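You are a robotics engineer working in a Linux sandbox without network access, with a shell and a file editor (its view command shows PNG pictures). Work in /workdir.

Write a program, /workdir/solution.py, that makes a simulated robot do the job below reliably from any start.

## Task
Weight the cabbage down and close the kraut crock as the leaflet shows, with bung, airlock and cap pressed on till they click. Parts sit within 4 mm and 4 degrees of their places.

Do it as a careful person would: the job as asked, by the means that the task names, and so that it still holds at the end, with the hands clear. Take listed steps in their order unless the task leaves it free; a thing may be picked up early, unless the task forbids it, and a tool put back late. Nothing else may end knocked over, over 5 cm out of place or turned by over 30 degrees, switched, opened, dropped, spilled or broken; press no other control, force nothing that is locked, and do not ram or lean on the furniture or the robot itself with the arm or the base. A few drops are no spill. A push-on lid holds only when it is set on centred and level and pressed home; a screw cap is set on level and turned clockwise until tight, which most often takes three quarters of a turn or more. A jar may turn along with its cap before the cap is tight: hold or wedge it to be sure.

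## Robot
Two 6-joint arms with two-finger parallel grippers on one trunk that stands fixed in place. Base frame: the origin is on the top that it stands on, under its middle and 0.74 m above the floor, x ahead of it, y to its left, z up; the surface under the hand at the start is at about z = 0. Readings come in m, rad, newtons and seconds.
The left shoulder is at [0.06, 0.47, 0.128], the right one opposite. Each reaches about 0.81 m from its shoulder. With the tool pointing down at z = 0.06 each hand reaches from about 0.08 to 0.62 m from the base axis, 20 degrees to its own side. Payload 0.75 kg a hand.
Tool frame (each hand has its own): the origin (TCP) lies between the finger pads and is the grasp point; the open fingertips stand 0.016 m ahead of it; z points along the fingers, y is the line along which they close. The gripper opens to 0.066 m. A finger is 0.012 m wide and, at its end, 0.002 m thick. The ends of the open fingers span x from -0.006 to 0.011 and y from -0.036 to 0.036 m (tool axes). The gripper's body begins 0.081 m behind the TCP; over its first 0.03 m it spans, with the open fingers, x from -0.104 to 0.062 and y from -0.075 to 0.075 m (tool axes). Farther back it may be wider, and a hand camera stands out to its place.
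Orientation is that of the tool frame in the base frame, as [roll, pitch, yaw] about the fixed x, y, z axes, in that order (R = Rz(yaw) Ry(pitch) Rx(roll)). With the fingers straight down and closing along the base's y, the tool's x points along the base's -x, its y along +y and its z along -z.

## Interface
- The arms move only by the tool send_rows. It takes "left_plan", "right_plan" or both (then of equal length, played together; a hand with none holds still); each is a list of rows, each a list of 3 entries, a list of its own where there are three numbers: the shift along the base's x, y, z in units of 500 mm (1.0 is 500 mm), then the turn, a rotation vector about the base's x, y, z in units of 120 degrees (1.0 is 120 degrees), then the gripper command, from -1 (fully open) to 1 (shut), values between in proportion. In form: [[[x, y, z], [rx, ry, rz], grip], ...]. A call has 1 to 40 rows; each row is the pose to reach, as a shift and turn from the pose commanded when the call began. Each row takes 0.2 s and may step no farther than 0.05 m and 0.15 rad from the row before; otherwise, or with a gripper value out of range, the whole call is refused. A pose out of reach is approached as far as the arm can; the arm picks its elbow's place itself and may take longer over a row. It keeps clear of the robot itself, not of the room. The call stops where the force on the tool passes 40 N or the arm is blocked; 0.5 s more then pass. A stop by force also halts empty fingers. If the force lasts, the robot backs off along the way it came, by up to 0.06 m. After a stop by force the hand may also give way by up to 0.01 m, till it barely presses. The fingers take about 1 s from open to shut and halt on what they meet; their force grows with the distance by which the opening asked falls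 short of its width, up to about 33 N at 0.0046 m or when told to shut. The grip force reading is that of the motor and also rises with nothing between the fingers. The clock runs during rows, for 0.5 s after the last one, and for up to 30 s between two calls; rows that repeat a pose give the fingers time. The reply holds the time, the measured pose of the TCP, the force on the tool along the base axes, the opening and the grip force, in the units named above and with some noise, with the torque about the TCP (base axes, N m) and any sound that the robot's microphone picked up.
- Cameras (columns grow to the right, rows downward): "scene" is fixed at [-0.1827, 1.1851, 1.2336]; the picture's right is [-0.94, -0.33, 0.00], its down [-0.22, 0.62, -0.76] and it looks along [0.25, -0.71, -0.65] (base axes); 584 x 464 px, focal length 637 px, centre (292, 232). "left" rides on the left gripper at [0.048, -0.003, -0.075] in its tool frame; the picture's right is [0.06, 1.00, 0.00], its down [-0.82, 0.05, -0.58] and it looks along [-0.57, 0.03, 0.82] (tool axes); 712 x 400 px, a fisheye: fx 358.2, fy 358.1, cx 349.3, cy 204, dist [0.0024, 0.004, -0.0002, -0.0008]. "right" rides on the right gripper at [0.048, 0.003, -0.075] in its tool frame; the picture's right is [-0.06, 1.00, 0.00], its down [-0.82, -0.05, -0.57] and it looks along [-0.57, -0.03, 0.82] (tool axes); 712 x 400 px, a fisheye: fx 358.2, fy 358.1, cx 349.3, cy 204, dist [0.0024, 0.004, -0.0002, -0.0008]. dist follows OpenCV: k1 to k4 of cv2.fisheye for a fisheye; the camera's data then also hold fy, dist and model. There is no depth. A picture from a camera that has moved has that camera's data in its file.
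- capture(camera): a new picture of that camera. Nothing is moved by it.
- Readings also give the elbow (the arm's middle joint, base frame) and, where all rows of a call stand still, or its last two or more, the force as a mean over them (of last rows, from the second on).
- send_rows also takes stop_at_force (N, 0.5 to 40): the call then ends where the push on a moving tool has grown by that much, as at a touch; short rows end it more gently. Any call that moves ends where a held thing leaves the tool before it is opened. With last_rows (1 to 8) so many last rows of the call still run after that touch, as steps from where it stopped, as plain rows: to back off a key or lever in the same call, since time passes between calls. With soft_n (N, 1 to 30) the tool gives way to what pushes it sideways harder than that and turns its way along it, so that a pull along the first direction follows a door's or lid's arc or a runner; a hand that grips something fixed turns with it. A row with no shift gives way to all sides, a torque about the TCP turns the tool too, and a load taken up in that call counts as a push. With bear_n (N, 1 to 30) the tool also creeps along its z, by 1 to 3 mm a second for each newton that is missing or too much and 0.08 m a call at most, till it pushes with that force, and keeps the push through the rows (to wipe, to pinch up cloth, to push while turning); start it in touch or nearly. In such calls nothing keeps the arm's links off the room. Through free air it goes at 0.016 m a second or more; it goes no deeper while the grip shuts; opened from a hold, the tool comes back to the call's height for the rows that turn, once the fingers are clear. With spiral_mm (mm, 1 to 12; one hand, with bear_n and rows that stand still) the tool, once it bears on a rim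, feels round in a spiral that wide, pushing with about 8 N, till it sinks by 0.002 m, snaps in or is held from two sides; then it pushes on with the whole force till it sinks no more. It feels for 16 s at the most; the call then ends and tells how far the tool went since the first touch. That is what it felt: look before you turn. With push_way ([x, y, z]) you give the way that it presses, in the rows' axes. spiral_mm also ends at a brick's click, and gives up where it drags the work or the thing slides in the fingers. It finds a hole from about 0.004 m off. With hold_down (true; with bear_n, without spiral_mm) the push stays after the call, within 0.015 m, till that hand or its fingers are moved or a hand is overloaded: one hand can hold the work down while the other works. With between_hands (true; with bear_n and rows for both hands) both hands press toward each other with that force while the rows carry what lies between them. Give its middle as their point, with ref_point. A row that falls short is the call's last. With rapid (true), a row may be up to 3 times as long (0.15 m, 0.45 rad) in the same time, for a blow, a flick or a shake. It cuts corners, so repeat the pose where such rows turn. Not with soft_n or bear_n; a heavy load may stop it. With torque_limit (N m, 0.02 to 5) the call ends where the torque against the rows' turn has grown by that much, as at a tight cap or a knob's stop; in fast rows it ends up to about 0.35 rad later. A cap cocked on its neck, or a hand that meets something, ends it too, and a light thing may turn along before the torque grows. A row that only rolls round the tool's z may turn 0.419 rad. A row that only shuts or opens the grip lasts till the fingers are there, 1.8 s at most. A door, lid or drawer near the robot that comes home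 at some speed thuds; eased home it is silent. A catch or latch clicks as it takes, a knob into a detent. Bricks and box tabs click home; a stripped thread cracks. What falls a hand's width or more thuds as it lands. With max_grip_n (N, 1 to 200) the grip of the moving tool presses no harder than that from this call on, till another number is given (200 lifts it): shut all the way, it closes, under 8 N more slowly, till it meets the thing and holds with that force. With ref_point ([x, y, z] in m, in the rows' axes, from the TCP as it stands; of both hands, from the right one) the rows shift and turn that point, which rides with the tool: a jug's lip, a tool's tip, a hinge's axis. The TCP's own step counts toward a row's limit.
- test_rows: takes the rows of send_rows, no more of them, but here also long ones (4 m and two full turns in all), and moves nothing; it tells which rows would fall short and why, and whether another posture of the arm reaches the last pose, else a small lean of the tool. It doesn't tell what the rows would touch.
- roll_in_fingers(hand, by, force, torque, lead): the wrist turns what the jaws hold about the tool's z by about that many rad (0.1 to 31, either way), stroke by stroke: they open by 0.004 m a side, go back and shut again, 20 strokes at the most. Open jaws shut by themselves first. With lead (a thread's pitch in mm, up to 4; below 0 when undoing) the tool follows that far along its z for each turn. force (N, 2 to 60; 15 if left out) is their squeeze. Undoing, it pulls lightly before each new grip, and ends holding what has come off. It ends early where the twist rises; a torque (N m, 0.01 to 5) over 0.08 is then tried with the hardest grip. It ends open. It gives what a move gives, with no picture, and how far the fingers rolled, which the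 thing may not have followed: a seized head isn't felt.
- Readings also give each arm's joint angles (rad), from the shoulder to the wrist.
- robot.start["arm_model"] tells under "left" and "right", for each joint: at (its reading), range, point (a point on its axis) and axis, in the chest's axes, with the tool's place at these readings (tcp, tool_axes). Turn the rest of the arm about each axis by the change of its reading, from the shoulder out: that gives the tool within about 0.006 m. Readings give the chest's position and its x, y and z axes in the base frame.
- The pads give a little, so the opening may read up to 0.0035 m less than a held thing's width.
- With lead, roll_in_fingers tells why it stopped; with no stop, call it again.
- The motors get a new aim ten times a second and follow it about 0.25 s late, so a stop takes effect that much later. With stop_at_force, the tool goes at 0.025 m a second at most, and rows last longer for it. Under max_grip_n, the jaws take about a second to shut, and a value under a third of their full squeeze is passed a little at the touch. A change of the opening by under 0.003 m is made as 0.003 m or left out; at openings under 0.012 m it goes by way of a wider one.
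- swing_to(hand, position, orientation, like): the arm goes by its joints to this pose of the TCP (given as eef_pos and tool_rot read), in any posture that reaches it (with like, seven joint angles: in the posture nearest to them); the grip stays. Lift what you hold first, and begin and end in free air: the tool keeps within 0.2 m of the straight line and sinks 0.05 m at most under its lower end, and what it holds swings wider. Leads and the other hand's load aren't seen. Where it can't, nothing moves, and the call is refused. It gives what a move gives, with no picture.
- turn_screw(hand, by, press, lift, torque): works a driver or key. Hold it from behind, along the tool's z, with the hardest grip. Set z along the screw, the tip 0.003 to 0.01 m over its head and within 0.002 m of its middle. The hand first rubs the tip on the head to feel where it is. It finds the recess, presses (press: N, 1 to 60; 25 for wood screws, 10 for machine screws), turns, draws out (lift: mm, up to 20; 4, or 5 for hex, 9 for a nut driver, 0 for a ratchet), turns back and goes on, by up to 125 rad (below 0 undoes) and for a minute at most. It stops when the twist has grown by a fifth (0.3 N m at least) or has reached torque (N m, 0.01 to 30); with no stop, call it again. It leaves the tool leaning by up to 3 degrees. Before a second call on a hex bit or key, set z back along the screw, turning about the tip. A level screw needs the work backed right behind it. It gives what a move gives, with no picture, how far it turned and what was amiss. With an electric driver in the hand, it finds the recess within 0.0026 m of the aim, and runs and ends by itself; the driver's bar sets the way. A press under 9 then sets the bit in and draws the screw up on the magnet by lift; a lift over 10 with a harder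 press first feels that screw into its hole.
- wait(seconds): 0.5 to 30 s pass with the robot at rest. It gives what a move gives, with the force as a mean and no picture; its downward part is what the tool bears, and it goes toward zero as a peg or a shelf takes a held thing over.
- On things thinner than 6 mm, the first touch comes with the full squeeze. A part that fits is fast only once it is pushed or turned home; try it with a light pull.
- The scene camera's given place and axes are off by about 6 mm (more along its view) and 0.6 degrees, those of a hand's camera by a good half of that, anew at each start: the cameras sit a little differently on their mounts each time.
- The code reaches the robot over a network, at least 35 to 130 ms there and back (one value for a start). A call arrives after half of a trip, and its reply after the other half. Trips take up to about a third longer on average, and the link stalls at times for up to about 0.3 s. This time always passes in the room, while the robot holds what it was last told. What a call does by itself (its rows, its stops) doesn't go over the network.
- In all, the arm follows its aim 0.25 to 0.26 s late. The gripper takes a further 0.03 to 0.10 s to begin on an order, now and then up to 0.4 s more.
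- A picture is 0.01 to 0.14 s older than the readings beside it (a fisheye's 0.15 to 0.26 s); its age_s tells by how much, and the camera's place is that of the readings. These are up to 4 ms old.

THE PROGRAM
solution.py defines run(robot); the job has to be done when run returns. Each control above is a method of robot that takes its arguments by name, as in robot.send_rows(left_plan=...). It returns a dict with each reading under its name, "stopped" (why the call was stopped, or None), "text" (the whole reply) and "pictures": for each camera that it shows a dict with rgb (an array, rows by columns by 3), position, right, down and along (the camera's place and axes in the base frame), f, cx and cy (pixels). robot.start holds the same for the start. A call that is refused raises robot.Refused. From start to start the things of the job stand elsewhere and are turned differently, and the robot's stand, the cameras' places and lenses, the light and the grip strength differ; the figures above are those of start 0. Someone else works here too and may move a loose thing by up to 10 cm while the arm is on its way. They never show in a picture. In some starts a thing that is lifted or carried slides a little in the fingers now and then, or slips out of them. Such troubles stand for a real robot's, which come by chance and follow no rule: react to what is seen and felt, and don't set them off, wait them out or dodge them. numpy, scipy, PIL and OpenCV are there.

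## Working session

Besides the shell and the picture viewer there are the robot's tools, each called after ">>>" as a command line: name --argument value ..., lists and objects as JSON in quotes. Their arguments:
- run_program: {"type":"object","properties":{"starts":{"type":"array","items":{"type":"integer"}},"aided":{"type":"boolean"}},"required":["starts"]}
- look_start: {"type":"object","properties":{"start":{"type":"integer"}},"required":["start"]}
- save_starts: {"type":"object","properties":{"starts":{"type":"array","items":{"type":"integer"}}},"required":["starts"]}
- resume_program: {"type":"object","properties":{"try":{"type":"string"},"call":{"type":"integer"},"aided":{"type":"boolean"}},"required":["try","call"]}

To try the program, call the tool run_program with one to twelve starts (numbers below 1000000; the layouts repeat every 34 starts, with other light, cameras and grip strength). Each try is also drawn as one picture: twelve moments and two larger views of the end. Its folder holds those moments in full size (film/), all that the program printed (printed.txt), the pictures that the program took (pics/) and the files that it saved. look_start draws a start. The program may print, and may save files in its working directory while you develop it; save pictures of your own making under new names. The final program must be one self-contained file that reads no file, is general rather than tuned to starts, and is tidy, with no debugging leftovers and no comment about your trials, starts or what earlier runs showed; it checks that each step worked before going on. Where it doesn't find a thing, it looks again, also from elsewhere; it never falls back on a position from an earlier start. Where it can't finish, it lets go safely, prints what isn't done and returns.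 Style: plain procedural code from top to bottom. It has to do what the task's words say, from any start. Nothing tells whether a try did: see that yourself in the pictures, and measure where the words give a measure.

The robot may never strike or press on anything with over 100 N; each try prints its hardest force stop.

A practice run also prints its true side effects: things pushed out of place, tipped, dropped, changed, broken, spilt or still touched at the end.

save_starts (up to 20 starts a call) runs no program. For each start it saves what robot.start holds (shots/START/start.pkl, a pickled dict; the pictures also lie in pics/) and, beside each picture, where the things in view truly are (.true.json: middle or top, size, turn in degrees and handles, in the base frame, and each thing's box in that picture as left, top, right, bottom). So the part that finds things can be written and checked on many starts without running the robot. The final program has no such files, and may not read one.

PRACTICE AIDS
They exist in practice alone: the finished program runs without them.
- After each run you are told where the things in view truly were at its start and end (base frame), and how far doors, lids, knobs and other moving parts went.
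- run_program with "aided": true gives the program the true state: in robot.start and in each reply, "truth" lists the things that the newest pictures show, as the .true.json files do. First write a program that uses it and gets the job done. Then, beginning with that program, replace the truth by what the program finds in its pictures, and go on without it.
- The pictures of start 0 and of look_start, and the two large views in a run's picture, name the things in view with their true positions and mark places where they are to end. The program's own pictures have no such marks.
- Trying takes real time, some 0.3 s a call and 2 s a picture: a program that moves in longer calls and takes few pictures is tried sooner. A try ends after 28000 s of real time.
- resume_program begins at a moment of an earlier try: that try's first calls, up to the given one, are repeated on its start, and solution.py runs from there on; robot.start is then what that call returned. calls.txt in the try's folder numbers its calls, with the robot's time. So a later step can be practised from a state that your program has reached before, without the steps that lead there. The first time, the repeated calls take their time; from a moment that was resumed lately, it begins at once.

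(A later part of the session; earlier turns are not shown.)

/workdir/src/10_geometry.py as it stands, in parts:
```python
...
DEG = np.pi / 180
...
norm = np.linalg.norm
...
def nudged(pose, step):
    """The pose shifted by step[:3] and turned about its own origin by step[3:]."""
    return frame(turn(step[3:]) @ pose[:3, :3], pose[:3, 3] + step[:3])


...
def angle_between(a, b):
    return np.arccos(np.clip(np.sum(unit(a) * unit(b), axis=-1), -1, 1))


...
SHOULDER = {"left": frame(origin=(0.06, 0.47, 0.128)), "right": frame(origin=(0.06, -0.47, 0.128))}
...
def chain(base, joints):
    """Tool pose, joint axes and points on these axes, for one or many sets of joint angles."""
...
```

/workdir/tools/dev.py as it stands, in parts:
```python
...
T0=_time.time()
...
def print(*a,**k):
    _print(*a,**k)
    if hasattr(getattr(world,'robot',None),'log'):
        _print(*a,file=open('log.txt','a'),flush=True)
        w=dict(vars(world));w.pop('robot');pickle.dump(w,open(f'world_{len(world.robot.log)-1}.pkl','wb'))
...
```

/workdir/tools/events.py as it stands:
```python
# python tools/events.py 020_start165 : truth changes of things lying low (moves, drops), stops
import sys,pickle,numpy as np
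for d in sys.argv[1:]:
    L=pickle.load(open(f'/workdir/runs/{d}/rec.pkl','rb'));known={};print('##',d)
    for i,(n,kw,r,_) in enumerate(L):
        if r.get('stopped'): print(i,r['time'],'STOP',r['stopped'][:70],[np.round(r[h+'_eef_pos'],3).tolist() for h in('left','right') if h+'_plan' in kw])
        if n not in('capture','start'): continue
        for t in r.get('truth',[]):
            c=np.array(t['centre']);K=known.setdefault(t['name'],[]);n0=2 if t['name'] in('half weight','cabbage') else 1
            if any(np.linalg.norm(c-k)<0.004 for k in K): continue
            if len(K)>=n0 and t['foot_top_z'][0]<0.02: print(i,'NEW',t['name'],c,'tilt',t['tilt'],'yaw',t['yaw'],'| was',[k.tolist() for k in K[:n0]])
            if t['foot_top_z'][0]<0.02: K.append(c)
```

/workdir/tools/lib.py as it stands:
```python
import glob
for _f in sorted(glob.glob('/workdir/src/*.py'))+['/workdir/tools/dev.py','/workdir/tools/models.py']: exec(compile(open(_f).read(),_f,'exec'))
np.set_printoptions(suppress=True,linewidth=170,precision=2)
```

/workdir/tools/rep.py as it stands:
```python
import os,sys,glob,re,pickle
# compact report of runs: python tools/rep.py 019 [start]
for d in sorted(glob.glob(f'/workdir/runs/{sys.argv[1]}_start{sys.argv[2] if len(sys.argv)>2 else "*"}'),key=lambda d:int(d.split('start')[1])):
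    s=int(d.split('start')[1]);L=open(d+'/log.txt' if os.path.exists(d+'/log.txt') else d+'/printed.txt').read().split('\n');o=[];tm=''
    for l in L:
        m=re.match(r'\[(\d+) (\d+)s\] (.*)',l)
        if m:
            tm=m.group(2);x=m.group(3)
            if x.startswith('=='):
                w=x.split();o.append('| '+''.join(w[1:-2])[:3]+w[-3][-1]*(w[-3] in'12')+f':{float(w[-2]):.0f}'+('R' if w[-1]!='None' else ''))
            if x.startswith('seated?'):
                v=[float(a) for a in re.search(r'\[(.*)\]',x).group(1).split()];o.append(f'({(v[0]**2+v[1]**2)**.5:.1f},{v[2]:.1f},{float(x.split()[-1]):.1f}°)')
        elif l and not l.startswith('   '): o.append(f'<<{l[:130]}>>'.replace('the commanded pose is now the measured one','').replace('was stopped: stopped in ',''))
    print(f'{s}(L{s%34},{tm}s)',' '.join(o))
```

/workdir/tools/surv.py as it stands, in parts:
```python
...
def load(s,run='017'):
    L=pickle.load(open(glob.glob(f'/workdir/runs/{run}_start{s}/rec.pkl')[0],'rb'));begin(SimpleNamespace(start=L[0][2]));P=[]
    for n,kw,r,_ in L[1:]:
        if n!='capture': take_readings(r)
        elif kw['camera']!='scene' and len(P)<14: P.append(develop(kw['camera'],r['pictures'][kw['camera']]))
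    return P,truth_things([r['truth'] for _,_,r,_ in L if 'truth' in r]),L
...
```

>>> run_program --starts '[170,173,175,177,178,180,181,182,183,184,185,186]' --aided true

```text
start 170: the program ran to its end; ended at 561 s after 154 calls; force stops 6, the hardest at 58 N; side effects: none; picture: runs/021_start170/film.png
truly, at the start (base frame, m): kraut crock middle [0.238, -0.097, 0.066], turned -91.0 degrees; wooden follower middle [0.258, 0.079, 0.022], turned -88.0 degrees; half weight middle [0.122, 0.127, 0.017], turned 180.0 degrees; half weight middle [0.487, 0.256, 0.017], turned -129.0 degrees; rubber gasket middle [0.418, 0.026, 0.018], turned -88.0 degrees; crock lid middle [0.164, -0.27, 0.019], turned 1.0 degrees; red float middle [0.387, -0.112, 0.017], turned -74.0 degrees; rubber bung middle [0.451, -0.268, 0.014], turned 2.0 degrees; airlock middle [0.46, -0.153, 0.018], turned -154.0 degrees; airlock cap middle [0.309, -0.431, 0.007], turned 140.0 degrees; kraut tamper middle [0.48, -0.62, 0.127], turned -90.0 degrees; pickling salt box middle [0.3, -0.65, 0.055], turned -98.0 degrees; ring rest middle [0.418, 0.026, 0.008], turned -88.0 degrees; drying block middle [0.404, -0.283, 0.015], turned -95.0 degrees; leaflet middle [0.641, -0.045, 0.133], turned -90.0 degrees
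truly, at the end (base frame, m): kraut crock middle [0.301, -0.199, 0.066], turned -39.0 degrees; wooden follower middle [0.278, 0.248, 0.022], turned 105.0 degrees; half weight middle [0.122, 0.127, 0.017], turned 180.0 degrees; half weight middle [0.487, 0.256, 0.017], turned -129.0 degrees; rubber gasket middle [0.418, 0.026, 0.018], turned -88.0 degrees; crock lid middle [0.16, -0.276, 0.019], turned 1.0 degrees; rubber bung middle [0.476, -0.269, 0.014], turned 15.0 degrees; airlock middle [0.46, -0.153, 0.018], turned -154.0 degrees; airlock cap middle [0.309, -0.431, 0.007], turned 140.0 degrees; cabbage middle [0.3, 0.465, 0.068], turned -70.0 degrees; pickling salt box middle [0.3, -0.65, 0.055], turned -98.0 degrees; cabbage middle [0.5, 0.445, 0.068], turned 50.0 degrees; kraut tamper middle [0.48, -0.62, 0.127], turned -90.0 degrees; drying block middle [0.423, -0.294, 0.015], turned -95.0 degrees
follower: the crock is not where it was
follower: the follower is not in the fingers
follower: the right arm was stopped: stopped in row 7 (right hand): the force on the tool passed its limit at 40 N (the readings are from after the stop); the commanded pose is now the measured one
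follower: the right arm was stopped: stopped in row 3 (right hand): the force on the tool passed its limit at 40 N (the readings are from after the stop); the commanded pose is now the measured one
follower: the right arm was stopped: stopped in row 25 (right hand): the force on the tool passed its limit at 54 N (the readings are from after the stop); the commanded pose is now the measured one
follower: the right arm was stopped: stopped in row 12 (right hand): the force on the tool passed its limit at 57 N (the readings are from after the stop); the commanded pose is now the measured one
follower: the right arm was stopped: stopped in row 23 (right hand): the force on the tool passed its limit at 40 N (the readings are from after the stop); the commanded pose is now the measured one
follower: the right arm was stopped: stopped in row 21 (right hand): the force on the tool passed its limit at 58 N (the readings are from after the stop); the commanded pose is now the measured one
Stopped: the follower could not be put in its place. Not done: follower, weight 1, weight 2, gasket, lid, bung, airlock, float, cap.

start 173: the program ran to its end; ended at 821 s after 384 calls; force stops 0; side effects: none; picture: runs/021_start173/film.png
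truly, at the start (base frame, m): kraut crock middle [0.28, 0.0, 0.066], turned -90.0 degrees; wooden follower middle [0.174, 0.177, 0.022], turned 79.0 degrees; half weight middle [0.298, 0.355, 0.017], turned -144.0 degrees; half weight middle [0.458, 0.339, 0.017], turned 114.0 degrees; rubber gasket middle [0.411, 0.175, 0.018], turned -87.0 degrees; crock lid middle [0.205, -0.188, 0.019], turned -74.0 degrees; red float middle [0.338, -0.343, 0.017], turned -80.0 degrees; rubber bung middle [0.389, -0.302, 0.014], turned 37.0 degrees; airlock middle [0.078, -0.14, 0.018], turned -167.0 degrees; airlock cap middle [0.473, -0.268, 0.007], turned 19.0 degrees; ring rest middle [0.411, 0.175, 0.008], turned -87.0 degrees; pickling salt box middle [0.3, -0.55, 0.055], turned -98.0 degrees; kraut tamper middle [0.48, -0.52, 0.127], turned -90.0 degrees; leaflet middle [0.634, 0.029, 0.133], turned -98.0 degrees; drying block middle [0.405, -0.165, 0.015], turned -90.0 degrees
truly, at the end (base frame, m): kraut crock middle [0.279, 0.002, 0.066], turned -92.0 degrees; rubber gasket middle [0.279, 0.003, 0.124], turned -133.0 degrees; crock lid middle [0.279, 0.0, 0.138], turned -178.0 degrees; red float middle [0.28, -0.001, 0.207], turned 52.0 degrees; rubber bung middle [0.279, 0.0, 0.156], turned -67.0 degrees; airlock middle [0.279, 0.0, 0.189], turned -60.0 degrees; airlock cap middle [0.279, 0.0, 0.227], turned -11.0 degrees; cabbage middle [0.3, 0.565, 0.068], turned -70.0 degrees; pickling salt box middle [0.3, -0.55, 0.055], turned -98.0 degrees; kraut tamper middle [0.48, -0.52, 0.127], turned -90.0 degrees; cabbage middle [0.5, 0.545, 0.068], turned 50.0 degrees

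start 175: the program ran to its end; ended at 915 s after 406 calls; force stops 0; side effects: none; picture: runs/021_start175/film.png
truly, at the start (base frame, m): kraut crock middle [0.232, -0.144, 0.066], turned -92.0 degrees; wooden follower middle [0.184, 0.052, 0.022], turned -126.0 degrees; half weight middle [0.155, 0.235, 0.017], turned -83.0 degrees; half weight middle [0.417, 0.183, 0.017], turned -101.0 degrees; rubber gasket middle [0.411, 0.013, 0.018], turned -90.0 degrees; crock lid middle [0.225, -0.333, 0.019], turned -80.0 degrees; red float middle [0.292, -0.564, 0.017], turned -147.0 degrees; rubber bung middle [0.461, -0.35, 0.014], turned 18.0 degrees; airlock middle [0.258, -0.478, 0.018], turned -137.0 degrees; airlock cap middle [0.419, -0.491, 0.007], turned 176.0 degrees; cabbage middle [0.3, 0.415, 0.068], turned -70.0 degrees; cabbage middle [0.5, 0.395, 0.068], turned 50.0 degrees; pickling salt box middle [0.3, -0.7, 0.055], turned -98.0 degrees; drying block middle [0.405, -0.315, 0.015], turned -90.0 degrees; kraut tamper middle [0.48, -0.67, 0.127], turned -90.0 degrees; leaflet middle [0.617, -0.251, 0.133], turned -93.0 degrees
truly, at the end (base frame, m): kraut crock middle [0.232, -0.144, 0.066], turned -92.0 degrees; rubber gasket middle [0.232, -0.145, 0.124], turned -46.0 degrees; crock lid middle [0.232, -0.143, 0.138], turned -107.0 degrees; red float middle [0.234, -0.144, 0.207], turned 32.0 degrees; rubber bung middle [0.232, -0.143, 0.156], turned 159.0 degrees; airlock middle [0.232, -0.143, 0.189], turned -60.0 degrees; airlock cap middle [0.232, -0.143, 0.227], turned -4.0 degrees; cabbage middle [0.3, 0.415, 0.068], turned -70.0 degrees; cabbage middle [0.5, 0.395, 0.068], turned 50.0 degrees; pickling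 salt box middle [0.3, -0.7, 0.055], turned -98.0 degrees; drying block middle [0.405, -0.315, 0.015], turned -90.0 degrees; kraut tamper middle [0.48, -0.67, 0.127], turned -90.0 degrees
follower: the right arm was stopped: stopped in row 9 (right hand): the held thing left the tool; the commanded pose is now the measured one

start 177: the program ran to its end; ended at 831 s after 398 calls; force stops 0; side effects: none; picture: runs/021_start177/film.png
truly, at the start (base frame, m): kraut crock middle [0.244, -0.01, 0.066], turned -83.0 degrees; wooden follower middle [0.238, 0.178, 0.022], turned 175.0 degrees; half weight middle [0.257, 0.386, 0.017], turned 136.0 degrees; half weight middle [0.45, 0.365, 0.017], turned 27.0 degrees; rubber gasket middle [0.44, 0.195, 0.018], turned -90.0 degrees; crock lid middle [0.14, -0.203, 0.019], turned -169.0 degrees; red float middle [0.489, -0.25, 0.017], turned -169.0 degrees; rubber bung middle [0.353, -0.154, 0.014], turned 81.0 degrees; airlock middle [0.378, -0.364, 0.018], turned 50.0 degrees; airlock cap middle [0.287, -0.146, 0.007], turned 66.0 degrees; ring rest middle [0.44, 0.195, 0.008], turned -90.0 degrees; pickling salt box middle [0.3, -0.55, 0.055], turned -98.0 degrees; kraut tamper middle [0.48, -0.52, 0.127], turned -90.0 degrees; leaflet middle [0.635, 0.017, 0.133], turned -87.0 degrees; drying block middle [0.405, -0.165, 0.015], turned -90.0 degrees
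truly, at the end (base frame, m): kraut crock middle [0.244, -0.01, 0.066], turned -83.0 degrees; rubber gasket middle [0.244, -0.009, 0.124], turned -165.0 degrees; crock lid middle [0.244, -0.008, 0.138], turned -60.0 degrees; red float middle [0.243, -0.01, 0.207], turned -48.0 degrees; rubber bung middle [0.244, -0.008, 0.156], turned 13.0 degrees; airlock middle [0.244, -0.008, 0.189], turned -59.0 degrees; airlock cap middle [0.244, -0.008, 0.227], turned 20.0 degrees; cabbage middle [0.3, 0.565, 0.068], turned -70.0 degrees; pickling salt box middle [0.3, -0.55, 0.055], turned -98.0 degrees; kraut tamper middle [0.48, -0.52, 0.127], turned -90.0 degrees; cabbage middle [0.5, 0.545, 0.068], turned 50.0 degrees

start 178: the program ran to its end; ended at 876 s after 418 calls; force stops 0; side effects: none; picture: runs/021_start178/film.png
truly, at the start (base frame, m): kraut crock middle [0.261, -0.012, 0.066], turned -88.0 degrees; wooden follower middle [0.247, 0.198, 0.022], turned 11.0 degrees; half weight middle [0.426, 0.349, 0.017], turned 92.0 degrees; half weight middle [0.086, 0.222, 0.017], turned -177.0 degrees; rubber gasket middle [0.432, 0.182, 0.018], turned -78.0 degrees; crock lid middle [0.176, -0.216, 0.019], turned 103.0 degrees; red float middle [0.31, -0.289, 0.017], turned 168.0 degrees; rubber bung middle [0.459, -0.073, 0.014], turned -169.0 degrees; airlock middle [0.247, -0.377, 0.018], turned 92.0 degrees; airlock cap middle [0.332, -0.384, 0.007], turned -53.0 degrees; pickling salt box middle [0.3, -0.55, 0.055], turned -98.0 degrees; ring rest middle [0.432, 0.182, 0.008], turned -78.0 degrees; kraut tamper middle [0.48, -0.52, 0.127], turned -90.0 degrees; drying block middle [0.405, -0.165, 0.015], turned -90.0 degrees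; leaflet middle [0.649, -0.086, 0.133], turned -94.0 degrees
truly, at the end (base frame, m): kraut crock middle [0.261, -0.012, 0.066], turned -88.0 degrees; rubber gasket middle [0.261, -0.012, 0.124], turned 176.0 degrees; crock lid middle [0.261, -0.011, 0.138], turned 96.0 degrees; red float middle [0.26, -0.011, 0.207], turned 112.0 degrees; rubber bung middle [0.261, -0.011, 0.156], turned -124.0 degrees; airlock middle [0.261, -0.011, 0.189], turned -75.0 degrees; airlock cap middle [0.261, -0.011, 0.227], turned 110.0 degrees; cabbage middle [0.3, 0.565, 0.068], turned -70.0 degrees; pickling salt box middle [0.3, -0.55, 0.055], turned -98.0 degrees; kraut tamper middle [0.48, -0.52, 0.127], turned -90.0 degrees; cabbage middle [0.5, 0.545, 0.068], turned 50.0 degrees

start 180: the program ran to its end; ended at 761 s after 385 calls; force stops 0; side effects: none; picture: runs/021_start180/film.png
truly, at the start (base frame, m): kraut crock middle [0.208, 0.026, 0.066], turned 97.0 degrees; wooden follower middle [0.18, 0.249, 0.022], turned -164.0 degrees; half weight middle [0.244, 0.393, 0.017], turned -3.0 degrees; half weight middle [0.478, 0.317, 0.017], turned -84.0 degrees; rubber gasket middle [0.347, 0.233, 0.018], turned -92.0 degrees; crock lid middle [0.278, -0.175, 0.019], turned -90.0 degrees; red float middle [0.152, -0.202, 0.017], turned 30.0 degrees; rubber bung middle [0.473, -0.248, 0.014], turned -160.0 degrees; airlock middle [0.402, -0.304, 0.018], turned 39.0 degrees; airlock cap middle [0.213, -0.404, 0.007], turned -66.0 degrees; ring rest middle [0.347, 0.233, 0.008], turned -92.0 degrees; drying block middle [0.405, -0.165, 0.015], turned -90.0 degrees; cabbage middle [0.3, 0.565, 0.068], turned -70.0 degrees; cabbage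 middle [0.5, 0.545, 0.068], turned 50.0 degrees; leaflet middle [0.652, -0.002, 0.133], turned -92.0 degrees
truly, at the end (base frame, m): kraut crock middle [0.208, 0.026, 0.066], turned 97.0 degrees; rubber gasket middle [0.208, 0.026, 0.124], turned -167.0 degrees; crock lid middle [0.208, 0.026, 0.138], turned -134.0 degrees; red float middle [0.208, 0.026, 0.207], turned -40.0 degrees; rubber bung middle [0.208, 0.026, 0.156], turned -15.0 degrees; airlock middle [0.208, 0.026, 0.189], turned -60.0 degrees; airlock cap middle [0.208, 0.026, 0.227], turned 173.0 degrees; cabbage middle [0.3, 0.565, 0.068], turned -70.0 degrees; pickling salt box middle [0.3, -0.55, 0.055], turned -98.0 degrees; kraut tamper middle [0.48, -0.52, 0.127], turned -90.0 degrees; cabbage middle [0.5, 0.545, 0.068], turned 50.0 degrees

start 181: the program ran to its end; ended at 987 s after 484 calls; force stops 0; side effects: none; picture: runs/021_start181/film.png
truly, at the start (base frame, m): kraut crock middle [0.271, -0.009, 0.066], turned -93.0 degrees; wooden follower middle [0.227, 0.176, 0.022], turned -107.0 degrees; half weight middle [0.244, 0.383, 0.017], turned -43.0 degrees; half weight middle [0.455, 0.339, 0.017], turned 134.0 degrees; rubber gasket middle [0.426, 0.177, 0.018], turned -89.0 degrees; crock lid middle [0.176, -0.201, 0.019], turned 176.0 degrees; red float middle [0.222, -0.413, 0.017], turned 93.0 degrees; rubber bung middle [0.413, 0.02, 0.014], turned -130.0 degrees; airlock middle [0.252, -0.333, 0.018], turned -113.0 degrees; airlock cap middle [0.393, -0.348, 0.007], turned -44.0 degrees; pickling salt box middle [0.3, -0.55, 0.055], turned -98.0 degrees; kraut tamper middle [0.48, -0.52, 0.127], turned -90.0 degrees; ring rest middle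 [0.426, 0.177, 0.008], turned -89.0 degrees; drying block middle [0.405, -0.165, 0.015], turned -90.0 degrees; leaflet middle [0.626, -0.092, 0.133], turned -88.0 degrees
truly, at the end (base frame, m): kraut crock middle [0.27, -0.01, 0.066], turned -93.0 degrees; rubber gasket middle [0.271, -0.01, 0.124], turned -135.0 degrees; crock lid middle [0.27, -0.009, 0.138], turned 172.0 degrees; red float middle [0.27, -0.011, 0.207], turned -41.0 degrees; rubber bung middle [0.27, -0.009, 0.156], turned -145.0 degrees; airlock middle [0.27, -0.009, 0.189], turned -59.0 degrees; airlock cap middle [0.27, -0.009, 0.227], turned -119.0 degrees; cabbage middle [0.3, 0.565, 0.068], turned -70.0 degrees; pickling salt box middle [0.3, -0.55, 0.055], turned -98.0 degrees; kraut tamper middle [0.48, -0.52, 0.127], turned -90.0 degrees; cabbage middle [0.5, 0.545, 0.068], turned 50.0 degrees
follower: the follower doesn't go home

start 182: the program ran to its end; ended at 941 s after 414 calls; force stops 0; side effects: none; picture: runs/021_start182/film.png
truly, at the start (base frame, m): kraut crock middle [0.248, -0.002, 0.066], turned -92.0 degrees; wooden follower middle [0.188, 0.155, 0.022], turned -178.0 degrees; half weight middle [0.118, 0.32, 0.017], turned 85.0 degrees; half weight middle [0.415, 0.354, 0.017], turned 120.0 degrees; rubber gasket middle [0.397, 0.183, 0.018], turned -91.0 degrees; crock lid middle [0.149, -0.302, 0.019], turned 30.0 degrees; red float middle [0.338, -0.356, 0.017], turned -179.0 degrees; rubber bung middle [0.329, -0.292, 0.014], turned 34.0 degrees; airlock middle [0.422, -0.046, 0.018], turned 43.0 degrees; airlock cap middle [0.319, -0.229, 0.007], turned -160.0 degrees; ring rest middle [0.397, 0.183, 0.008], turned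 -91.0 degrees; drying block middle [0.405, -0.165, 0.015], turned -90.0 degrees; leaflet middle [0.63, -0.107, 0.133], turned -83.0 degrees
truly, at the end (base frame, m): kraut crock middle [0.248, -0.002, 0.066], turned -92.0 degrees; rubber gasket middle [0.247, -0.002, 0.124], turned -152.0 degrees; crock lid middle [0.248, -0.002, 0.138], turned -116.0 degrees; red float middle [0.246, -0.002, 0.207], turned -31.0 degrees; rubber bung middle [0.248, -0.002, 0.156], turned -34.0 degrees; airlock middle [0.248, -0.002, 0.189], turned -60.0 degrees; airlock cap middle [0.248, -0.002, 0.227], turned 137.0 degrees; cabbage middle [0.3, 0.565, 0.068], turned -70.0 degrees; pickling salt box middle [0.3, -0.55, 0.055], turned -98.0 degrees; kraut tamper middle [0.48, -0.52, 0.127], turned -90.0 degrees; cabbage middle [0.5, 0.545, 0.068], turned 50.0 degrees
follower: the follower is not where it was

start 183: the program ran to its end; ended at 979 s after 435 calls; force stops 0; side effects: none; picture: runs/021_start183/film.png
truly, at the start (base frame, m): kraut crock middle [0.256, 0.001, 0.066], turned -92.0 degrees; wooden follower middle [0.248, 0.171, 0.022], turned -93.0 degrees; half weight middle [0.093, 0.196, 0.017], turned 139.0 degrees; half weight middle [0.31, 0.347, 0.017], turned -39.0 degrees; rubber gasket middle [0.439, 0.159, 0.018], turned -90.0 degrees; crock lid middle [0.157, -0.285, 0.019], turned 69.0 degrees; red float middle [0.39, -0.067, 0.017], turned -87.0 degrees; rubber bung middle [0.463, -0.231, 0.014], turned -163.0 degrees; airlock middle [0.443, -0.047, 0.018], turned 48.0 degrees; airlock cap middle [0.474, -0.146, 0.007], turned 74.0 degrees; pickling salt box middle [0.3, -0.55, 0.055], turned -98.0 degrees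; ring rest middle [0.439, 0.159, 0.008], turned -90.0 degrees; kraut tamper middle [0.48, -0.52, 0.127], turned -90.0 degrees; leaflet middle [0.637, -0.022, 0.133], turned -92.0 degrees; cabbage middle [0.3, 0.565, 0.068], turned -70.0 degrees; drying block middle [0.405, -0.165, 0.015], turned -90.0 degrees
truly, at the end (base frame, m): kraut crock middle [0.256, 0.001, 0.066], turned -92.0 degrees; rubber gasket middle [0.257, 0.001, 0.124], turned -153.0 degrees; crock lid middle [0.256, 0.002, 0.138], turned -13.0 degrees; red float middle [0.256, 0.002, 0.207], turned -85.0 degrees; rubber bung middle [0.256, 0.002, 0.156], turned -129.0 degrees; airlock middle [0.256, 0.002, 0.189], turned -60.0 degrees; airlock cap middle [0.256, 0.002, 0.227], turned -180.0 degrees; cabbage middle [0.3, 0.565, 0.068], turned -70.0 degrees; pickling salt box middle [0.3, -0.55, 0.055], turned -98.0 degrees; kraut tamper middle [0.48, -0.52, 0.127], turned -90.0 degrees; cabbage middle [0.5, 0.545, 0.068], turned 50.0 degrees
gasket: the left arm was stopped: stopped in row 5 (left hand): the held thing left the tool; the commanded pose is now the measured one

start 184: the program ran to its end; ended at 884 s after 403 calls; force stops 0; side effects: none; picture: runs/021_start184/film.png
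truly, at the start (base frame, m): kraut crock middle [0.28, -0.1, 0.066], turned -90.0 degrees; wooden follower middle [0.168, 0.099, 0.022], turned 47.0 degrees; half weight middle [0.26, 0.25, 0.017], turned 169.0 degrees; half weight middle [0.5, 0.233, 0.017], turned 116.0 degrees; rubber gasket middle [0.42, 0.055, 0.018], turned -90.0 degrees; crock lid middle [0.139, -0.293, 0.019], turned -93.0 degrees; red float middle [0.333, -0.297, 0.017], turned -153.0 degrees; rubber bung middle [0.27, -0.414, 0.014], turned -109.0 degrees; airlock middle [0.477, -0.26, 0.018], turned 81.0 degrees; airlock cap middle [0.456, -0.406, 0.007], turned -51.0 degrees; kraut tamper middle [0.48, -0.62, 0.127], turned -90.0 degrees; ring rest middle [0.42, 0.055, 0.008], turned -90.0 degrees; pickling salt box middle [0.3, -0.65, 0.055], turned -98.0 degrees; drying block middle [0.405, -0.265, 0.015], turned -90.0 degrees; leaflet middle [0.632, -0.083, 0.133], turned -84.0 degrees; cabbage middle [0.5, 0.445, 0.068], turned 50.0 degrees
truly, at the end (base frame, m): kraut crock middle [0.28, -0.1, 0.066], turned -90.0 degrees; rubber gasket middle [0.28, -0.1, 0.124], turned -121.0 degrees; crock lid middle [0.28, -0.099, 0.138], turned 76.0 degrees; red float middle [0.279, -0.099, 0.207], turned 165.0 degrees; rubber bung middle [0.28, -0.099, 0.156], turned -168.0 degrees; airlock middle [0.28, -0.099, 0.189], turned -75.0 degrees; airlock cap middle [0.28, -0.099, 0.227], turned -108.0 degrees; cabbage middle [0.3, 0.465, 0.068], turned -70.0 degrees; pickling salt box middle [0.3, -0.65, 0.055], turned -98.0 degrees; cabbage middle [0.5, 0.445, 0.068], turned 50.0 degrees; kraut tamper middle [0.48, -0.62, 0.127], turned -90.0 degrees; drying block middle [0.405, -0.265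, 0.015], turned -90.0 degrees
lid: the lid is not where it was

start 185: the program ran to its end; ended at 919 s after 414 calls; force stops 0; side effects: none; picture: runs/021_start185/film.png
truly, at the start (base frame, m): kraut crock middle [0.28, 0.0, 0.066], turned -90.0 degrees; wooden follower middle [0.211, 0.16, 0.022], turned -92.0 degrees; half weight middle [0.201, 0.316, 0.017], turned 166.0 degrees; half weight middle [0.545, 0.308, 0.017], turned 29.0 degrees; rubber gasket middle [0.42, 0.155, 0.018], turned -90.0 degrees; crock lid middle [0.173, -0.297, 0.019], turned -101.0 degrees; red float middle [0.312, -0.386, 0.017], turned 126.0 degrees; rubber bung middle [0.241, -0.122, 0.014], turned -49.0 degrees; airlock middle [0.428, -0.07, 0.018], turned -31.0 degrees; airlock cap middle [0.347, -0.275, 0.007], turned 0.0 degrees; ring rest middle [0.42, 0.155, 0.008], turned -90.0 degrees; drying block middle [0.428, -0.164, 0.015], turned -73.0 degrees; leaflet middle [0.626, -0.135, 0.133], turned -87.0 degrees
truly, at the end (base frame, m): kraut crock middle [0.28, 0.0, 0.066], turned -90.0 degrees; rubber gasket middle [0.279, 0.0, 0.124], turned -121.0 degrees; crock lid middle [0.279, 0.0, 0.138], turned 34.0 degrees; red float middle [0.28, -0.001, 0.207], turned -118.0 degrees; rubber bung middle [0.279, 0.0, 0.156], turned -65.0 degrees; airlock middle [0.279, 0.0, 0.189], turned -75.0 degrees; airlock cap middle [0.279, 0.0, 0.227], turned -133.0 degrees; cabbage middle [0.3, 0.565, 0.068], turned -70.0 degrees; pickling salt box middle [0.3, -0.55, 0.055], turned -98.0 degrees; kraut tamper middle [0.48, -0.52, 0.127], turned -90.0 degrees; cabbage middle [0.5, 0.545, 0.068], turned 50.0 degrees
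float: the float is not where it was

start 186: the program ran to its end; ended at 901 s after 406 calls; force stops 0; side effects: none; picture: runs/021_start186/film.png
truly, at the start (base frame, m): kraut crock middle [0.203, -0.012, 0.066], turned -85.0 degrees; wooden follower middle [0.204, 0.205, 0.022], turned -108.0 degrees; half weight middle [0.045, 0.192, 0.017], turned -104.0 degrees; half weight middle [0.279, 0.362, 0.017], turned 12.0 degrees; rubber gasket middle [0.39, 0.105, 0.018], turned -108.0 degrees; crock lid middle [0.087, -0.223, 0.019], turned 53.0 degrees; red float middle [0.317, -0.241, 0.017], turned -171.0 degrees; rubber bung middle [0.268, -0.178, 0.014], turned 82.0 degrees; airlock middle [0.451, -0.196, 0.018], turned -90.0 degrees; airlock cap middle [0.251, -0.409, 0.007], turned 57.0 degrees; kraut tamper middle [0.43, -0.52, 0.127], turned -90.0 degrees; pickling salt box middle [0.25, -0.55, 0.055], turned -98.0 degrees; ring rest middle [0.39, 0.105, 0.008], turned -108.0 degrees; leaflet middle [0.601, -0.028, 0.133], turned -90.0 degrees; drying block middle [0.37, -0.143, 0.015], turned -55.0 degrees
truly, at the end (base frame, m): kraut crock middle [0.203, -0.012, 0.066], turned -85.0 degrees; rubber gasket middle [0.203, -0.011, 0.124], turned -169.0 degrees; crock lid middle [0.203, -0.011, 0.138], turned -67.0 degrees; red float middle [0.204, -0.012, 0.207], turned 116.0 degrees; rubber bung middle [0.203, -0.011, 0.156], turned 53.0 degrees; airlock middle [0.203, -0.011, 0.189], turned -61.0 degrees; airlock cap middle [0.203, -0.011, 0.227], turned -162.0 degrees; cabbage middle [0.25, 0.565, 0.068], turned -70.0 degrees; pickling salt box middle [0.25, -0.55, 0.055], turned -98.0 degrees; kraut tamper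 middle [0.43, -0.52, 0.127], turned -90.0 degrees; cabbage middle [0.45, 0.545, 0.068], turned 50.0 degrees
float: the float is not in the fingers
```

```bash
cd /workdir; export OMP_NUM_THREADS=1 OPENBLAS_NUM_THREADS=1; python tools/rep.py 021 | cut -c1-520; python tools/events.py 021_start170 021_start175 021_start182 021_start183 021_start184 021_start185 021_start186 | cut -c1-170
```

```text
170(L0,564s) | fol:3 <<follower: the crock is not where it was>> <<follower: the follower is not in the fingers>> <<follower: the right arm row 7 (right hand): the force on the tool passed its limit at 40 N (the readings a>> <<follower: the right arm row 3 (right hand): the force on the tool passed its limit at 40 N (the readings a>> <<follower: the right arm row 25 (right hand): the force on the tool passed its limit at 54 N (the readings >> <<follower: the right arm row 12 (right hand): the force on the tool pass
173(L3,1000s) | fol:2 (0.4,-0.6,0.1°) | wei1:3 (0.3,-0.6,0.7°) | wei2:3 (1.9,-0.4,0.6°) | gas:3 (0.7,-0.1,0.2°) | lid:2 (0.8,0.4,0.6°) | bun:3 (0.2,0.1,0.1°) | air:4 (0.1,0.1,0.4°) | flo:3 (1.4,0.2,0.4°) | cap:4 (0.4,0.2,0.4°)
175(L5,1040s) | fol:2 <<follower: the right arm row 9 (right hand): the held thing left the tool; the commanded pose is now the me>> | fol:2 (0.8,-0.5,0.1°) | wei1:6 (1.2,-0.5,0.6°) | wei2:6 (0.2,-0.2,0.5°) | gas:4 (0.7,-0.0,0.1°) | lid:2 (0.4,0.2,0.4°) | bun:3 (0.1,0.0,0.2°) | air:4 (0.2,0.3,0.1°) | flo:3 (1.7,0.1,0.4°) | cap:3 (0.3,0.3,0.2°)
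177(L7,1081s) | fol:2 (0.9,-0.6,0.2°) | wei1:3 (0.6,-0.1,2.2°) | wei2:3 (1.1,-0.9,1.0°) | gas:3 (1.2,-0.1,0.2°) | lid:2 (0.4,0.2,0.6°) | bun:4 (0.8,0.1,0.1°) | air:5 (0.4,-0.3,0.5°) | flo:3 (1.8,0.2,0.7°) | cap:4 (0.3,0.5,0.0°)
178(L8,1010s) | fol:2 (0.3,-0.5,0.2°) | wei1:3 (1.1,-0.1,1.0°) | wei2:3 (0.3,-0.8,1.2°) | gas:3 (0.5,0.0,0.1°) | lid:2 (0.6,0.2,0.4°) | bun:4 (0.4,0.2,0.1°) | air:6 (0.2,0.1,0.3°) | flo:3 (0.6,0.3,0.3°) | cap:4 (0.1,0.3,0.2°)
180(L10,973s) | fol:2 (1.0,-0.7,0.0°) | wei1:3 (0.4,0.1,1.6°) | wei2:3 (0.5,0.3,1.2°) | gas:3 (0.8,0.0,0.0°) | lid:2 (0.6,0.2,0.6°) | bun:3 (0.1,-0.1,0.1°) | air:4 (0.2,-0.0,0.4°) | flo:3 (0.5,0.5,0.3°) | cap:4 (0.1,0.4,0.4°)
181(L11,1103s) | fol:2 <<follower: the follower doesn't go home>> | fol:2 (0.7,-0.4,0.2°) | wei1:3 (0.9,-0.1,2.2°) | wei2:3 (0.9,-1.5,1.2°) | gas:3 (0.7,0.0,0.1°) | lid:2 (0.7,0.3,0.6°) | bun:4 (0.1,0.4,0.1°) | air:4 (0.2,-0.0,0.1°) | flo:3 (1.0,0.7,0.2°) | cap:4 (0.1,0.4,0.5°)
182(L12,1056s) | fol:2 <<follower: the follower is not where it was>> | fol:2 (0.5,-0.5,0.0°) | wei1:3 (0.0,-0.6,0.9°) | wei2:3 (0.7,-0.2,0.5°) | gas:3 (0.4,-0.0,0.0°) | lid:2 (0.3,0.2,0.6°) | bun:3 (0.4,0.2,0.1°) | air:6 (0.3,0.0,0.2°) | flo:3 (1.6,0.2,0.1°) | cap:4 (0.1,0.0,0.1°)
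183(L13,1076s) | fol:2 (0.4,-0.5,0.1°) | wei1:3 (0.4,-0.9,0.3°) | wei2:3 (1.1,-1.7,1.7°) | gas:3 <<gasket: the left arm row 5 (left hand): the held thing left the tool; the commanded pose is now the measur>> | gas:3 (1.1,-0.0,0.1°) | lid:2 (0.6,0.1,0.3°) | bun:3 (0.2,0.5,0.1°) | air:5 (0.2,-0.2,0.3°) | flo:3 (0.5,0.4,0.4°) | cap:4 (0.1,0.3,0.3°)
184(L14,1010s) | fol:3 (1.9,-0.3,0.1°) | wei1:4 (1.6,0.1,1.0°) | wei2:4 (0.7,0.6,1.2°) | gas:4 (0.2,0.2,0.1°) | lid:2 <<lid: the lid is not where it was>> | lid:2 (0.0,-0.0,0.2°) | bun:3 (0.2,0.1,0.1°) | air:4 (0.1,0.4,0.3°) | flo:3 (0.8,0.5,0.4°) | cap:3 (0.2,0.1,0.4°)
185(L15,1069s) | fol:2 (0.4,-0.6,0.0°) | wei1:3 (0.2,-0.1,0.6°) | wei2:3 (0.5,-0.2,0.3°) | gas:3 (0.9,-0.1,0.1°) | lid:2 (0.7,0.2,0.1°) | bun:4 (0.3,-0.2,0.3°) | air:8 (0.1,0.1,0.1°) | flo:3 <<float: the float is not where it was>> | flo:3 (1.3,0.6,0.2°) | cap:4 (0.0,0.3,0.3°)
186(L16,1076s) | fol:2 (0.2,-0.6,0.1°) | wei1:3 (1.4,0.0,1.9°) | wei2:3 (1.7,-0.3,0.2°) | gas:3 (1.3,-0.1,0.1°) | lid:2 (1.7,0.4,0.6°) | bun:3 (0.3,0.0,0.2°) | air:7 (0.4,-0.2,0.3°) | flo:3 <<float: the float is not in the fingers>> | flo:3 (1.7,0.6,0.7°) | cap:4 (0.1,0.4,0.5°)
## 021_start170
79 NEW kraut crock [ 0.226 -0.151  0.066] tilt 0 yaw -98.0 | was [[0.238, -0.097, 0.066]]
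79 NEW crock lid [ 0.161 -0.276  0.019] tilt 0 yaw 1.0 | was [[0.164, -0.27, 0.019]]
85 NEW wooden follower [0.282 0.246 0.062] tilt 72 yaw 149.0 | was [[0.258, 0.079, 0.022]]
94 314.9 STOP stopped in row 7 (right hand): the force on the tool passed its limit  [[0.31, -0.19, 0.186]]
99 337.0 STOP stopped in row 3 (right hand): the force on the tool passed its limit  [[0.325, -0.219, 0.189]]
105 NEW kraut crock [ 0.189 -0.129  0.076] tilt 9 yaw -92.0 | was [[0.238, -0.097, 0.066]]
105 NEW wooden follower [0.278 0.248 0.022] tilt 0 yaw 105.0 | was [[0.258, 0.079, 0.022]]
108 NEW kraut crock [ 0.233 -0.229  0.091] tilt 66 yaw 113.0 | was [[0.238, -0.097, 0.066]]
111 NEW kraut crock [ 0.324 -0.185  0.066] tilt 0 yaw -11.0 | was [[0.238, -0.097, 0.066]]
111 NEW rubber bung [ 0.476 -0.269  0.014] tilt 0 yaw 15.0 | was [[0.451, -0.268, 0.014]]
111 NEW drying block [ 0.423 -0.294  0.015] tilt 0 yaw -95.0 | was [[0.404, -0.283, 0.015]]
130 447.8 STOP stopped in row 25 (right hand): the force on the tool passed its limit [[0.285, -0.226, 0.156]]
135 473.3 STOP stopped in row 12 (right hand): the force on the tool passed its limit [[0.211, -0.179, 0.15]]
141 NEW kraut crock [ 0.309 -0.197  0.066] tilt 0 yaw -36.0 | was [[0.238, -0.097, 0.066]]
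144 519.1 STOP stopped in row 23 (right hand): the force on the tool passed its limit [[0.234, -0.199, 0.146]]
150 NEW kraut crock [ 0.303 -0.2    0.069] tilt 3 yaw -42.0 | was [[0.238, -0.097, 0.066]]
151 549.2 STOP stopped in row 21 (right hand): the force on the tool passed its limit [[0.229, -0.183, 0.159]]
## 021_start175
78 241.0 STOP stopped in row 9 (right hand): the held thing left the tool; the comma [[0.172, 0.001, 0.204]]
83 NEW wooden follower [0.176 0.02  0.022] tilt 0 yaw -115.0 | was [[0.184, 0.052, 0.022]]
144 NEW half weight [0.414 0.186 0.036] tilt 1 yaw -102.0 | was [[0.155, 0.235, 0.017], [0.417, 0.183, 0.017]]
## 021_start182
70 NEW wooden follower [0.241 0.165 0.022] tilt 0 yaw -178.0 | was [[0.188, 0.155, 0.022]]
## 021_start183
201 467.6 STOP stopped in row 5 (left hand): the held thing left the tool; the comman [[0.373, 0.184, 0.055]]
207 NEW rubber gasket [0.435 0.158 0.018] tilt 0 yaw -91.0 | was [[0.439, 0.159, 0.018]]
## 021_start184
74 NEW wooden follower [0.168 0.096 0.039] tilt 1 yaw 47.0 | was [[0.168, 0.099, 0.022]]
217 NEW crock lid [ 0.19  -0.329  0.019] tilt 0 yaw -91.0 | was [[0.139, -0.293, 0.019]]
## 021_start185
118 NEW half weight [0.543 0.309 0.035] tilt 1 yaw 29.0 | was [[0.201, 0.316, 0.017], [0.545, 0.308, 0.017]]
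287 NEW airlock [ 0.428 -0.074  0.036] tilt 89 yaw 24.0 | was [[0.428, -0.07, 0.018]]
## 021_start186
329 NEW red float [ 0.246 -0.246  0.017] tilt 0 yaw -169.0 | was [[0.317, -0.241, 0.017]]
```

```bash
cd /workdir; export OMP_NUM_THREADS=1 OPENBLAS_NUM_THREADS=1; grep -v "  find" runs/021_start170/log.txt | head -24 | cut -c1-220; cat > tools/calls.py <<'E'
# python tools/calls.py 021_start170 from to [name]
import sys,pickle,numpy as np
np.set_printoptions(suppress=True,linewidth=200,precision=3)
L=pickle.load(open(f'/workdir/runs/{sys.argv[1]}/rec.pkl','rb'))
for i in range(int(sys.argv[2]),int(sys.argv[3])):
    n,kw,r,_=L[i];h=kw.get('camera') or kw.get('hand') or [k[:-5] for k in kw if k.endswith('_plan')][0]
    tr=[(t['centre'],t['tilt']) for t in r.get('truth',[]) if len(sys.argv)>4 and sys.argv[4] in t['name']]
    if n=='capture': print(i,'pic',h,tr)
    else: print(i,r['time'],h,len(kw.get(h+'_plan',[])),np.array(r[h+'_eef_pos']),np.array(r[h+'_contact_force']),r[h+'_width'],r[h+'_grasp_force'],r.get('heard') or '',(r['stopped'] or '')[:40],tr or '')
E
python tools/calls.py 021_start170 62 88 kraut\ crock
```

```text
[65 414s] == follower 2.8416 None
[67 420s]    left lean 22.4662 22.5 [-0.9  0.4  1.8 -0.5  1.  -1.5] [-1.2  0.7  1.  -0.3  1.1 -2.4]
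[74 435s] gripped follower 0.0148 27.8 [-0.9 -0.1 -1.   1.1 -2.5  1.2]
[76 437s]     gauge ['left'] [np.float64(0.58), np.float64(0.52)] [ 0.4  0.  -0.7  0.2  0.3  0.9] ['follower']
[76 437s]    TRUTH follower [0.255, 0.08, 0.045] [0.023, 0.067] tilt 1 yaw -88.0 | est [258.4  81.8  24.4] tilt 0.8
[80 452s]     gauge ['right', 'left'] [np.float64(0.2), np.float64(0.15)] [0. 0. 0. 0. 0. 0.] []
[80 452s]    TRUTH follower [0.258, -0.08, 0.152] [0.074, 0.229] tilt 67 yaw -62.0 | est [260.  -87.3 132.4] tilt 1.0
follower: the crock is not where it was
[83 468s]     gauge ['left'] [np.float64(0.2), np.float64(0.15)] [0. 0. 0. 0. 0. 0.] []
[83 468s]    TRUTH follower [0.257, -0.08, 0.155] [0.078, 0.233] tilt 68 yaw -62.0 | est [258.2 -86.9 136. ] tilt 1.5
[85 480s]     gauge ['left'] [np.float64(0.2), np.float64(0.15)] [0. 0. 0. 0. 0. 0.] []
[85 480s]    TRUTH follower [0.282, 0.246, 0.062] [-0.014, 0.139] tilt 72 yaw 149.0 | est [284.4 255.4  44. ] tilt 4.4
[91 489s]       lower 0 [-0.1 -1.8 10.6 -9.1 -3.2 -3.5] [ 0.8 -7.8 27.5] 0.0066 None
follower: the follower is not in the fingers
follower: the right arm was stopped: stopped in row 7 (right hand): the force on the tool passed its limit at 40 N (the readings are from after the stop); the commanded pose is now the measured one
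follower: the right arm was stopped: stopped in row 3 (right hand): the force on the tool passed its limit at 40 N (the readings are from after the stop); the commanded pose is now the measured one
follower: the right arm was stopped: stopped in row 25 (right hand): the force on the tool passed its limit at 54 N (the readings are from after the stop); the commanded pose is now the measured one
follower: the right arm was stopped: stopped in row 12 (right hand): the force on the tool passed its limit at 57 N (the readings are from after the stop); the commanded pose is now the measured one
follower: the right arm was stopped: stopped in row 23 (right hand): the force on the tool passed its limit at 40 N (the readings are from after the stop); the commanded pose is now the measured one
follower: the right arm was stopped: stopped in row 21 (right hand): the force on the tool passed its limit at 58 N (the readings are from after the stop); the commanded pose is now the measured one
Stopped: the follower could not be put in its place. Not done: follower, weight 1, weight 2, gasket, lid, bung, airlock, float, cap.
62 pic right [([0.238, -0.097, 0.066], 0)]
63 222.7 right 38 [ 0.148 -0.114  0.299] [  0.9 -10.5  -6.2] 0.0659 0.0   [([0.238, -0.097, 0.066], 0)]
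64 231.1 right 39 [ 0.198 -0.015  0.21 ] [ -1.7 -17.2  -4.3] 0.0659 0.1   [([0.238, -0.097, 0.066], 0)]
65 pic right [([0.238, -0.097, 0.066], 0)]
66 238.6 right 31 [ 0.358 -0.348  0.35 ] [9.5 5.6 9. ] 0.0659 0.1   [([0.238, -0.097, 0.066], 0)]
67 243.6 right 22 [ 0.281 -0.473  0.377] [3.9 0.6 2.5] 0.0659 0.1   [([0.238, -0.097, 0.066], 0)]
68 249.0 left 24 [0.275 0.099 0.078] [ 1.5 -0.5  4.3] 0.0659 0.1   [([0.238, -0.097, 0.066], 0)]
69 257.4 right 37 [ 0.265 -0.195  0.171] [ 1.4 -0.5  4.9] 0.0659 0.1   [([0.238, -0.097, 0.066], 0)]
70 pic left [([0.238, -0.097, 0.066], 0)]
71 259.0 left 4 [0.269 0.091 0.056] [ 2.  -1.   5.2] 0.0261 0.0   [([0.238, -0.097, 0.066], 0)]
72 260.2 left 3 [0.264 0.087 0.042] [ 0.7 -1.3  3.9] 0.0261 0.0   [([0.238, -0.097, 0.066], 0)]
73 261.3 left 3 [0.262 0.085 0.032] [2.5 0.  3.6] 0.0261 0.1   [([0.238, -0.097, 0.066], 0)]
74 262.9 left 4 [0.261 0.085 0.032] [ 1.8 -1.2  6.4] 0.0148 27.8   [([0.238, -0.097, 0.066], 0)]
75 264.4 left 5 [0.259 0.087 0.055] [ 0.5 -1.4 -7.9] 0.0148 27.7   [([0.238, -0.097, 0.066], 0)]
76 pic left [([0.238, -0.097, 0.066], 0)]
77 270.9 left 22 [ 0.263 -0.077  0.167] [4.  4.7 4.9] 0.0148 27.9   [([0.226, -0.151, 0.066], 0)]
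78 272.2 left 4 [ 0.26  -0.079  0.162] [-4.3 25.4 -3.4] 0.0148 28.0   [([0.226, -0.151, 0.066], 0)]
79 pic right [([0.226, -0.151, 0.066], 0)]
80 pic left [([0.226, -0.151, 0.066], 0)]
81 280.9 right 37 [ 0.279 -0.474  0.375] [ 1.3 -0.3 -5.5] 0.0659 0.1   [([0.225, -0.151, 0.066], 0)]
82 282.1 left 3 [ 0.259 -0.079  0.165] [ -8.6  26.3 -12.1] 0.0148 28.2   [([0.225, -0.151, 0.066], 0)]
83 pic left [([0.225, -0.151, 0.066], 0)]
84 291.0 left 37 [0.282 0.256 0.075] [  6.6 -11.4  18.8] 0.0148 28.4   [([0.225, -0.151, 0.066], 0)]
85 pic left [([0.225, -0.151, 0.066], 0)]
86 293.4 left 7 [0.277 0.266 0.044] [ 2.4 -8.2 19.6] 0.007 28.0   [([0.225, -0.151, 0.066], 0)]
87 294.5 left 3 [0.278 0.267 0.043] [ 2.3 -8.6 22.3] 0.007 28.4   [([0.225, -0.151, 0.066], 0)]
```

```bash
cd /workdir; export OMP_NUM_THREADS=1 OPENBLAS_NUM_THREADS=1; cat > /tmp/t.py <<'E'
exec(open('/workdir/tools/lib.py').read())
L=pickle.load(open('/workdir/runs/021_start170/rec.pkl','rb'))
n,kw,r,st=L[77];aim0=L[75][3]['left'][0];T0=chain(SHOULDER['left'],aim0)[0]
for row in kw['left_plan']:
    T=nudged(T0,np.r_[np.array(row[0])*.5,np.array(row[1])*120*DEG]);p=T[:3,3];print((p*1e3).round(),round(norm(p[:2]-[.238,-.097])*1e3-58-78), round(angle_between(T[:3,2],-Z)/DEG))
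print(r['text'][:600])
E
python /tmp/t.py; ls runs/021_start170/pics | sed -n '1,200p' | tr '\n' ' ' | cut -c1-1500; ls runs/021_start170/film
```

```text
[262.  79.  66.] 42 23
[266.  72.  77.] 35 24
[271.  62.  93.] 26 24
[277.  52. 112.] 18 24
[281.  43. 131.] 11 24
[285.  37. 147.] 6 23
[287.  34. 159.] 3 23
[288.  32. 164.] 2 23
[287.  27. 166.] -2 23
[284.  15. 172.] -15 22
[280.  -3. 182.] -33 21
[273. -22. 193.] -53 21
[265. -41. 204.] -74 21
[256. -56. 214.] -91 21
[249. -66. 221.] -103 22
[246. -70. 224.] -108 22
[246. -73. 214.] -111 22
[244. -80. 199.] -118 22
[243. -87. 183.] -125 22
[242. -89. 176.] -128 22
[242. -89. 176.] -128 22
[242. -89. 176.] -128 22
time: 270.9
left_eef_pos: [0.2633, -0.0771, 0.167]
left_tool_rot: [3.116, -0.354, -1.759]
left_contact_force: [4.0, 4.7, 4.9]
left_mean force: [3.81, 3.96, 5.14]
left_torque: [0.62, 0.09, -0.28]
left_width: 0.0148
left_grasp_force: 27.9
left_joint angles: [1.138, 0.653, 0.0, 0.836, 0.229, 1.379, 2.503]
left_elbow: [0.156, 0.2611, 0.3302]
right_eef_pos: [0.2637, -0.195, 0.1701]
right_tool_rot: [-2.43, -0.914, 0.939]
right_contact_force: [0.5, -0.4, 1.9]
right_mean force: [0.19, -1.0, 1.72]
right_torque: [-0.02, 0.04, 0.15]
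right_width: 0.0659
right_grasp_force: 0.0
right_joint angles: [0.401, -
000_left.json 000_left.png 000_right.json 000_right.png 000_scene.json 000_scene.png 004_left.json 004_left.png 007_right.json 007_right.png 008_left.json 008_left.png 011_left.json 011_left.png 013_left.json 013_left.png 016_left.json 016_left.png 018_left.json 018_left.png 021_left.json 021_left.png 023_left.json 023_left.png 026_left.json 026_left.png 028_right.json 028_right.png 031_right.json 031_right.png 033_right.json 033_right.png 035_right.json 035_right.png 038_right.json 038_right.png 040_right.json 040_right.png 043_right.json 043_right.png 045_right.json 045_right.png 051_left.json 051_left.png 056_left.json 056_left.png 061_left.json 061_left.png 065_left.json 065_left.png 071_right.json 071_right.png 078_right.json 078_right.png 082_right.json 082_right.png 086_right.json 086_right.png 093_left.json 093_left.png 099_left.json 099_left.png 103_right.json 103_right.png 104_left.json 104_left.png 107_left.json 107_left.png 110_left.json 110_left.png 133_right.json 133_right.png 137_right.json 137_right.png 140_right.json 140_right.png 144_left.json 144_left.png 146_left.json 146_left.png 148_left.json 148_left.png 150_left.json 150_left.png 152_right.json 152_right.png 155_right.json 155_right.png 157_right.json 157_right.png 159_right.json 159_right.png 175_right.json 175_right.png 185_right.json 185_right.png 
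00_0s.png
01_20s.png
02_47s.png
03_101s.png
04_132s.png
05_170s.png
06_212s.png
07_272s.png
08_336s.png
09_402s.png
10_499s.png
11_561s.png
```

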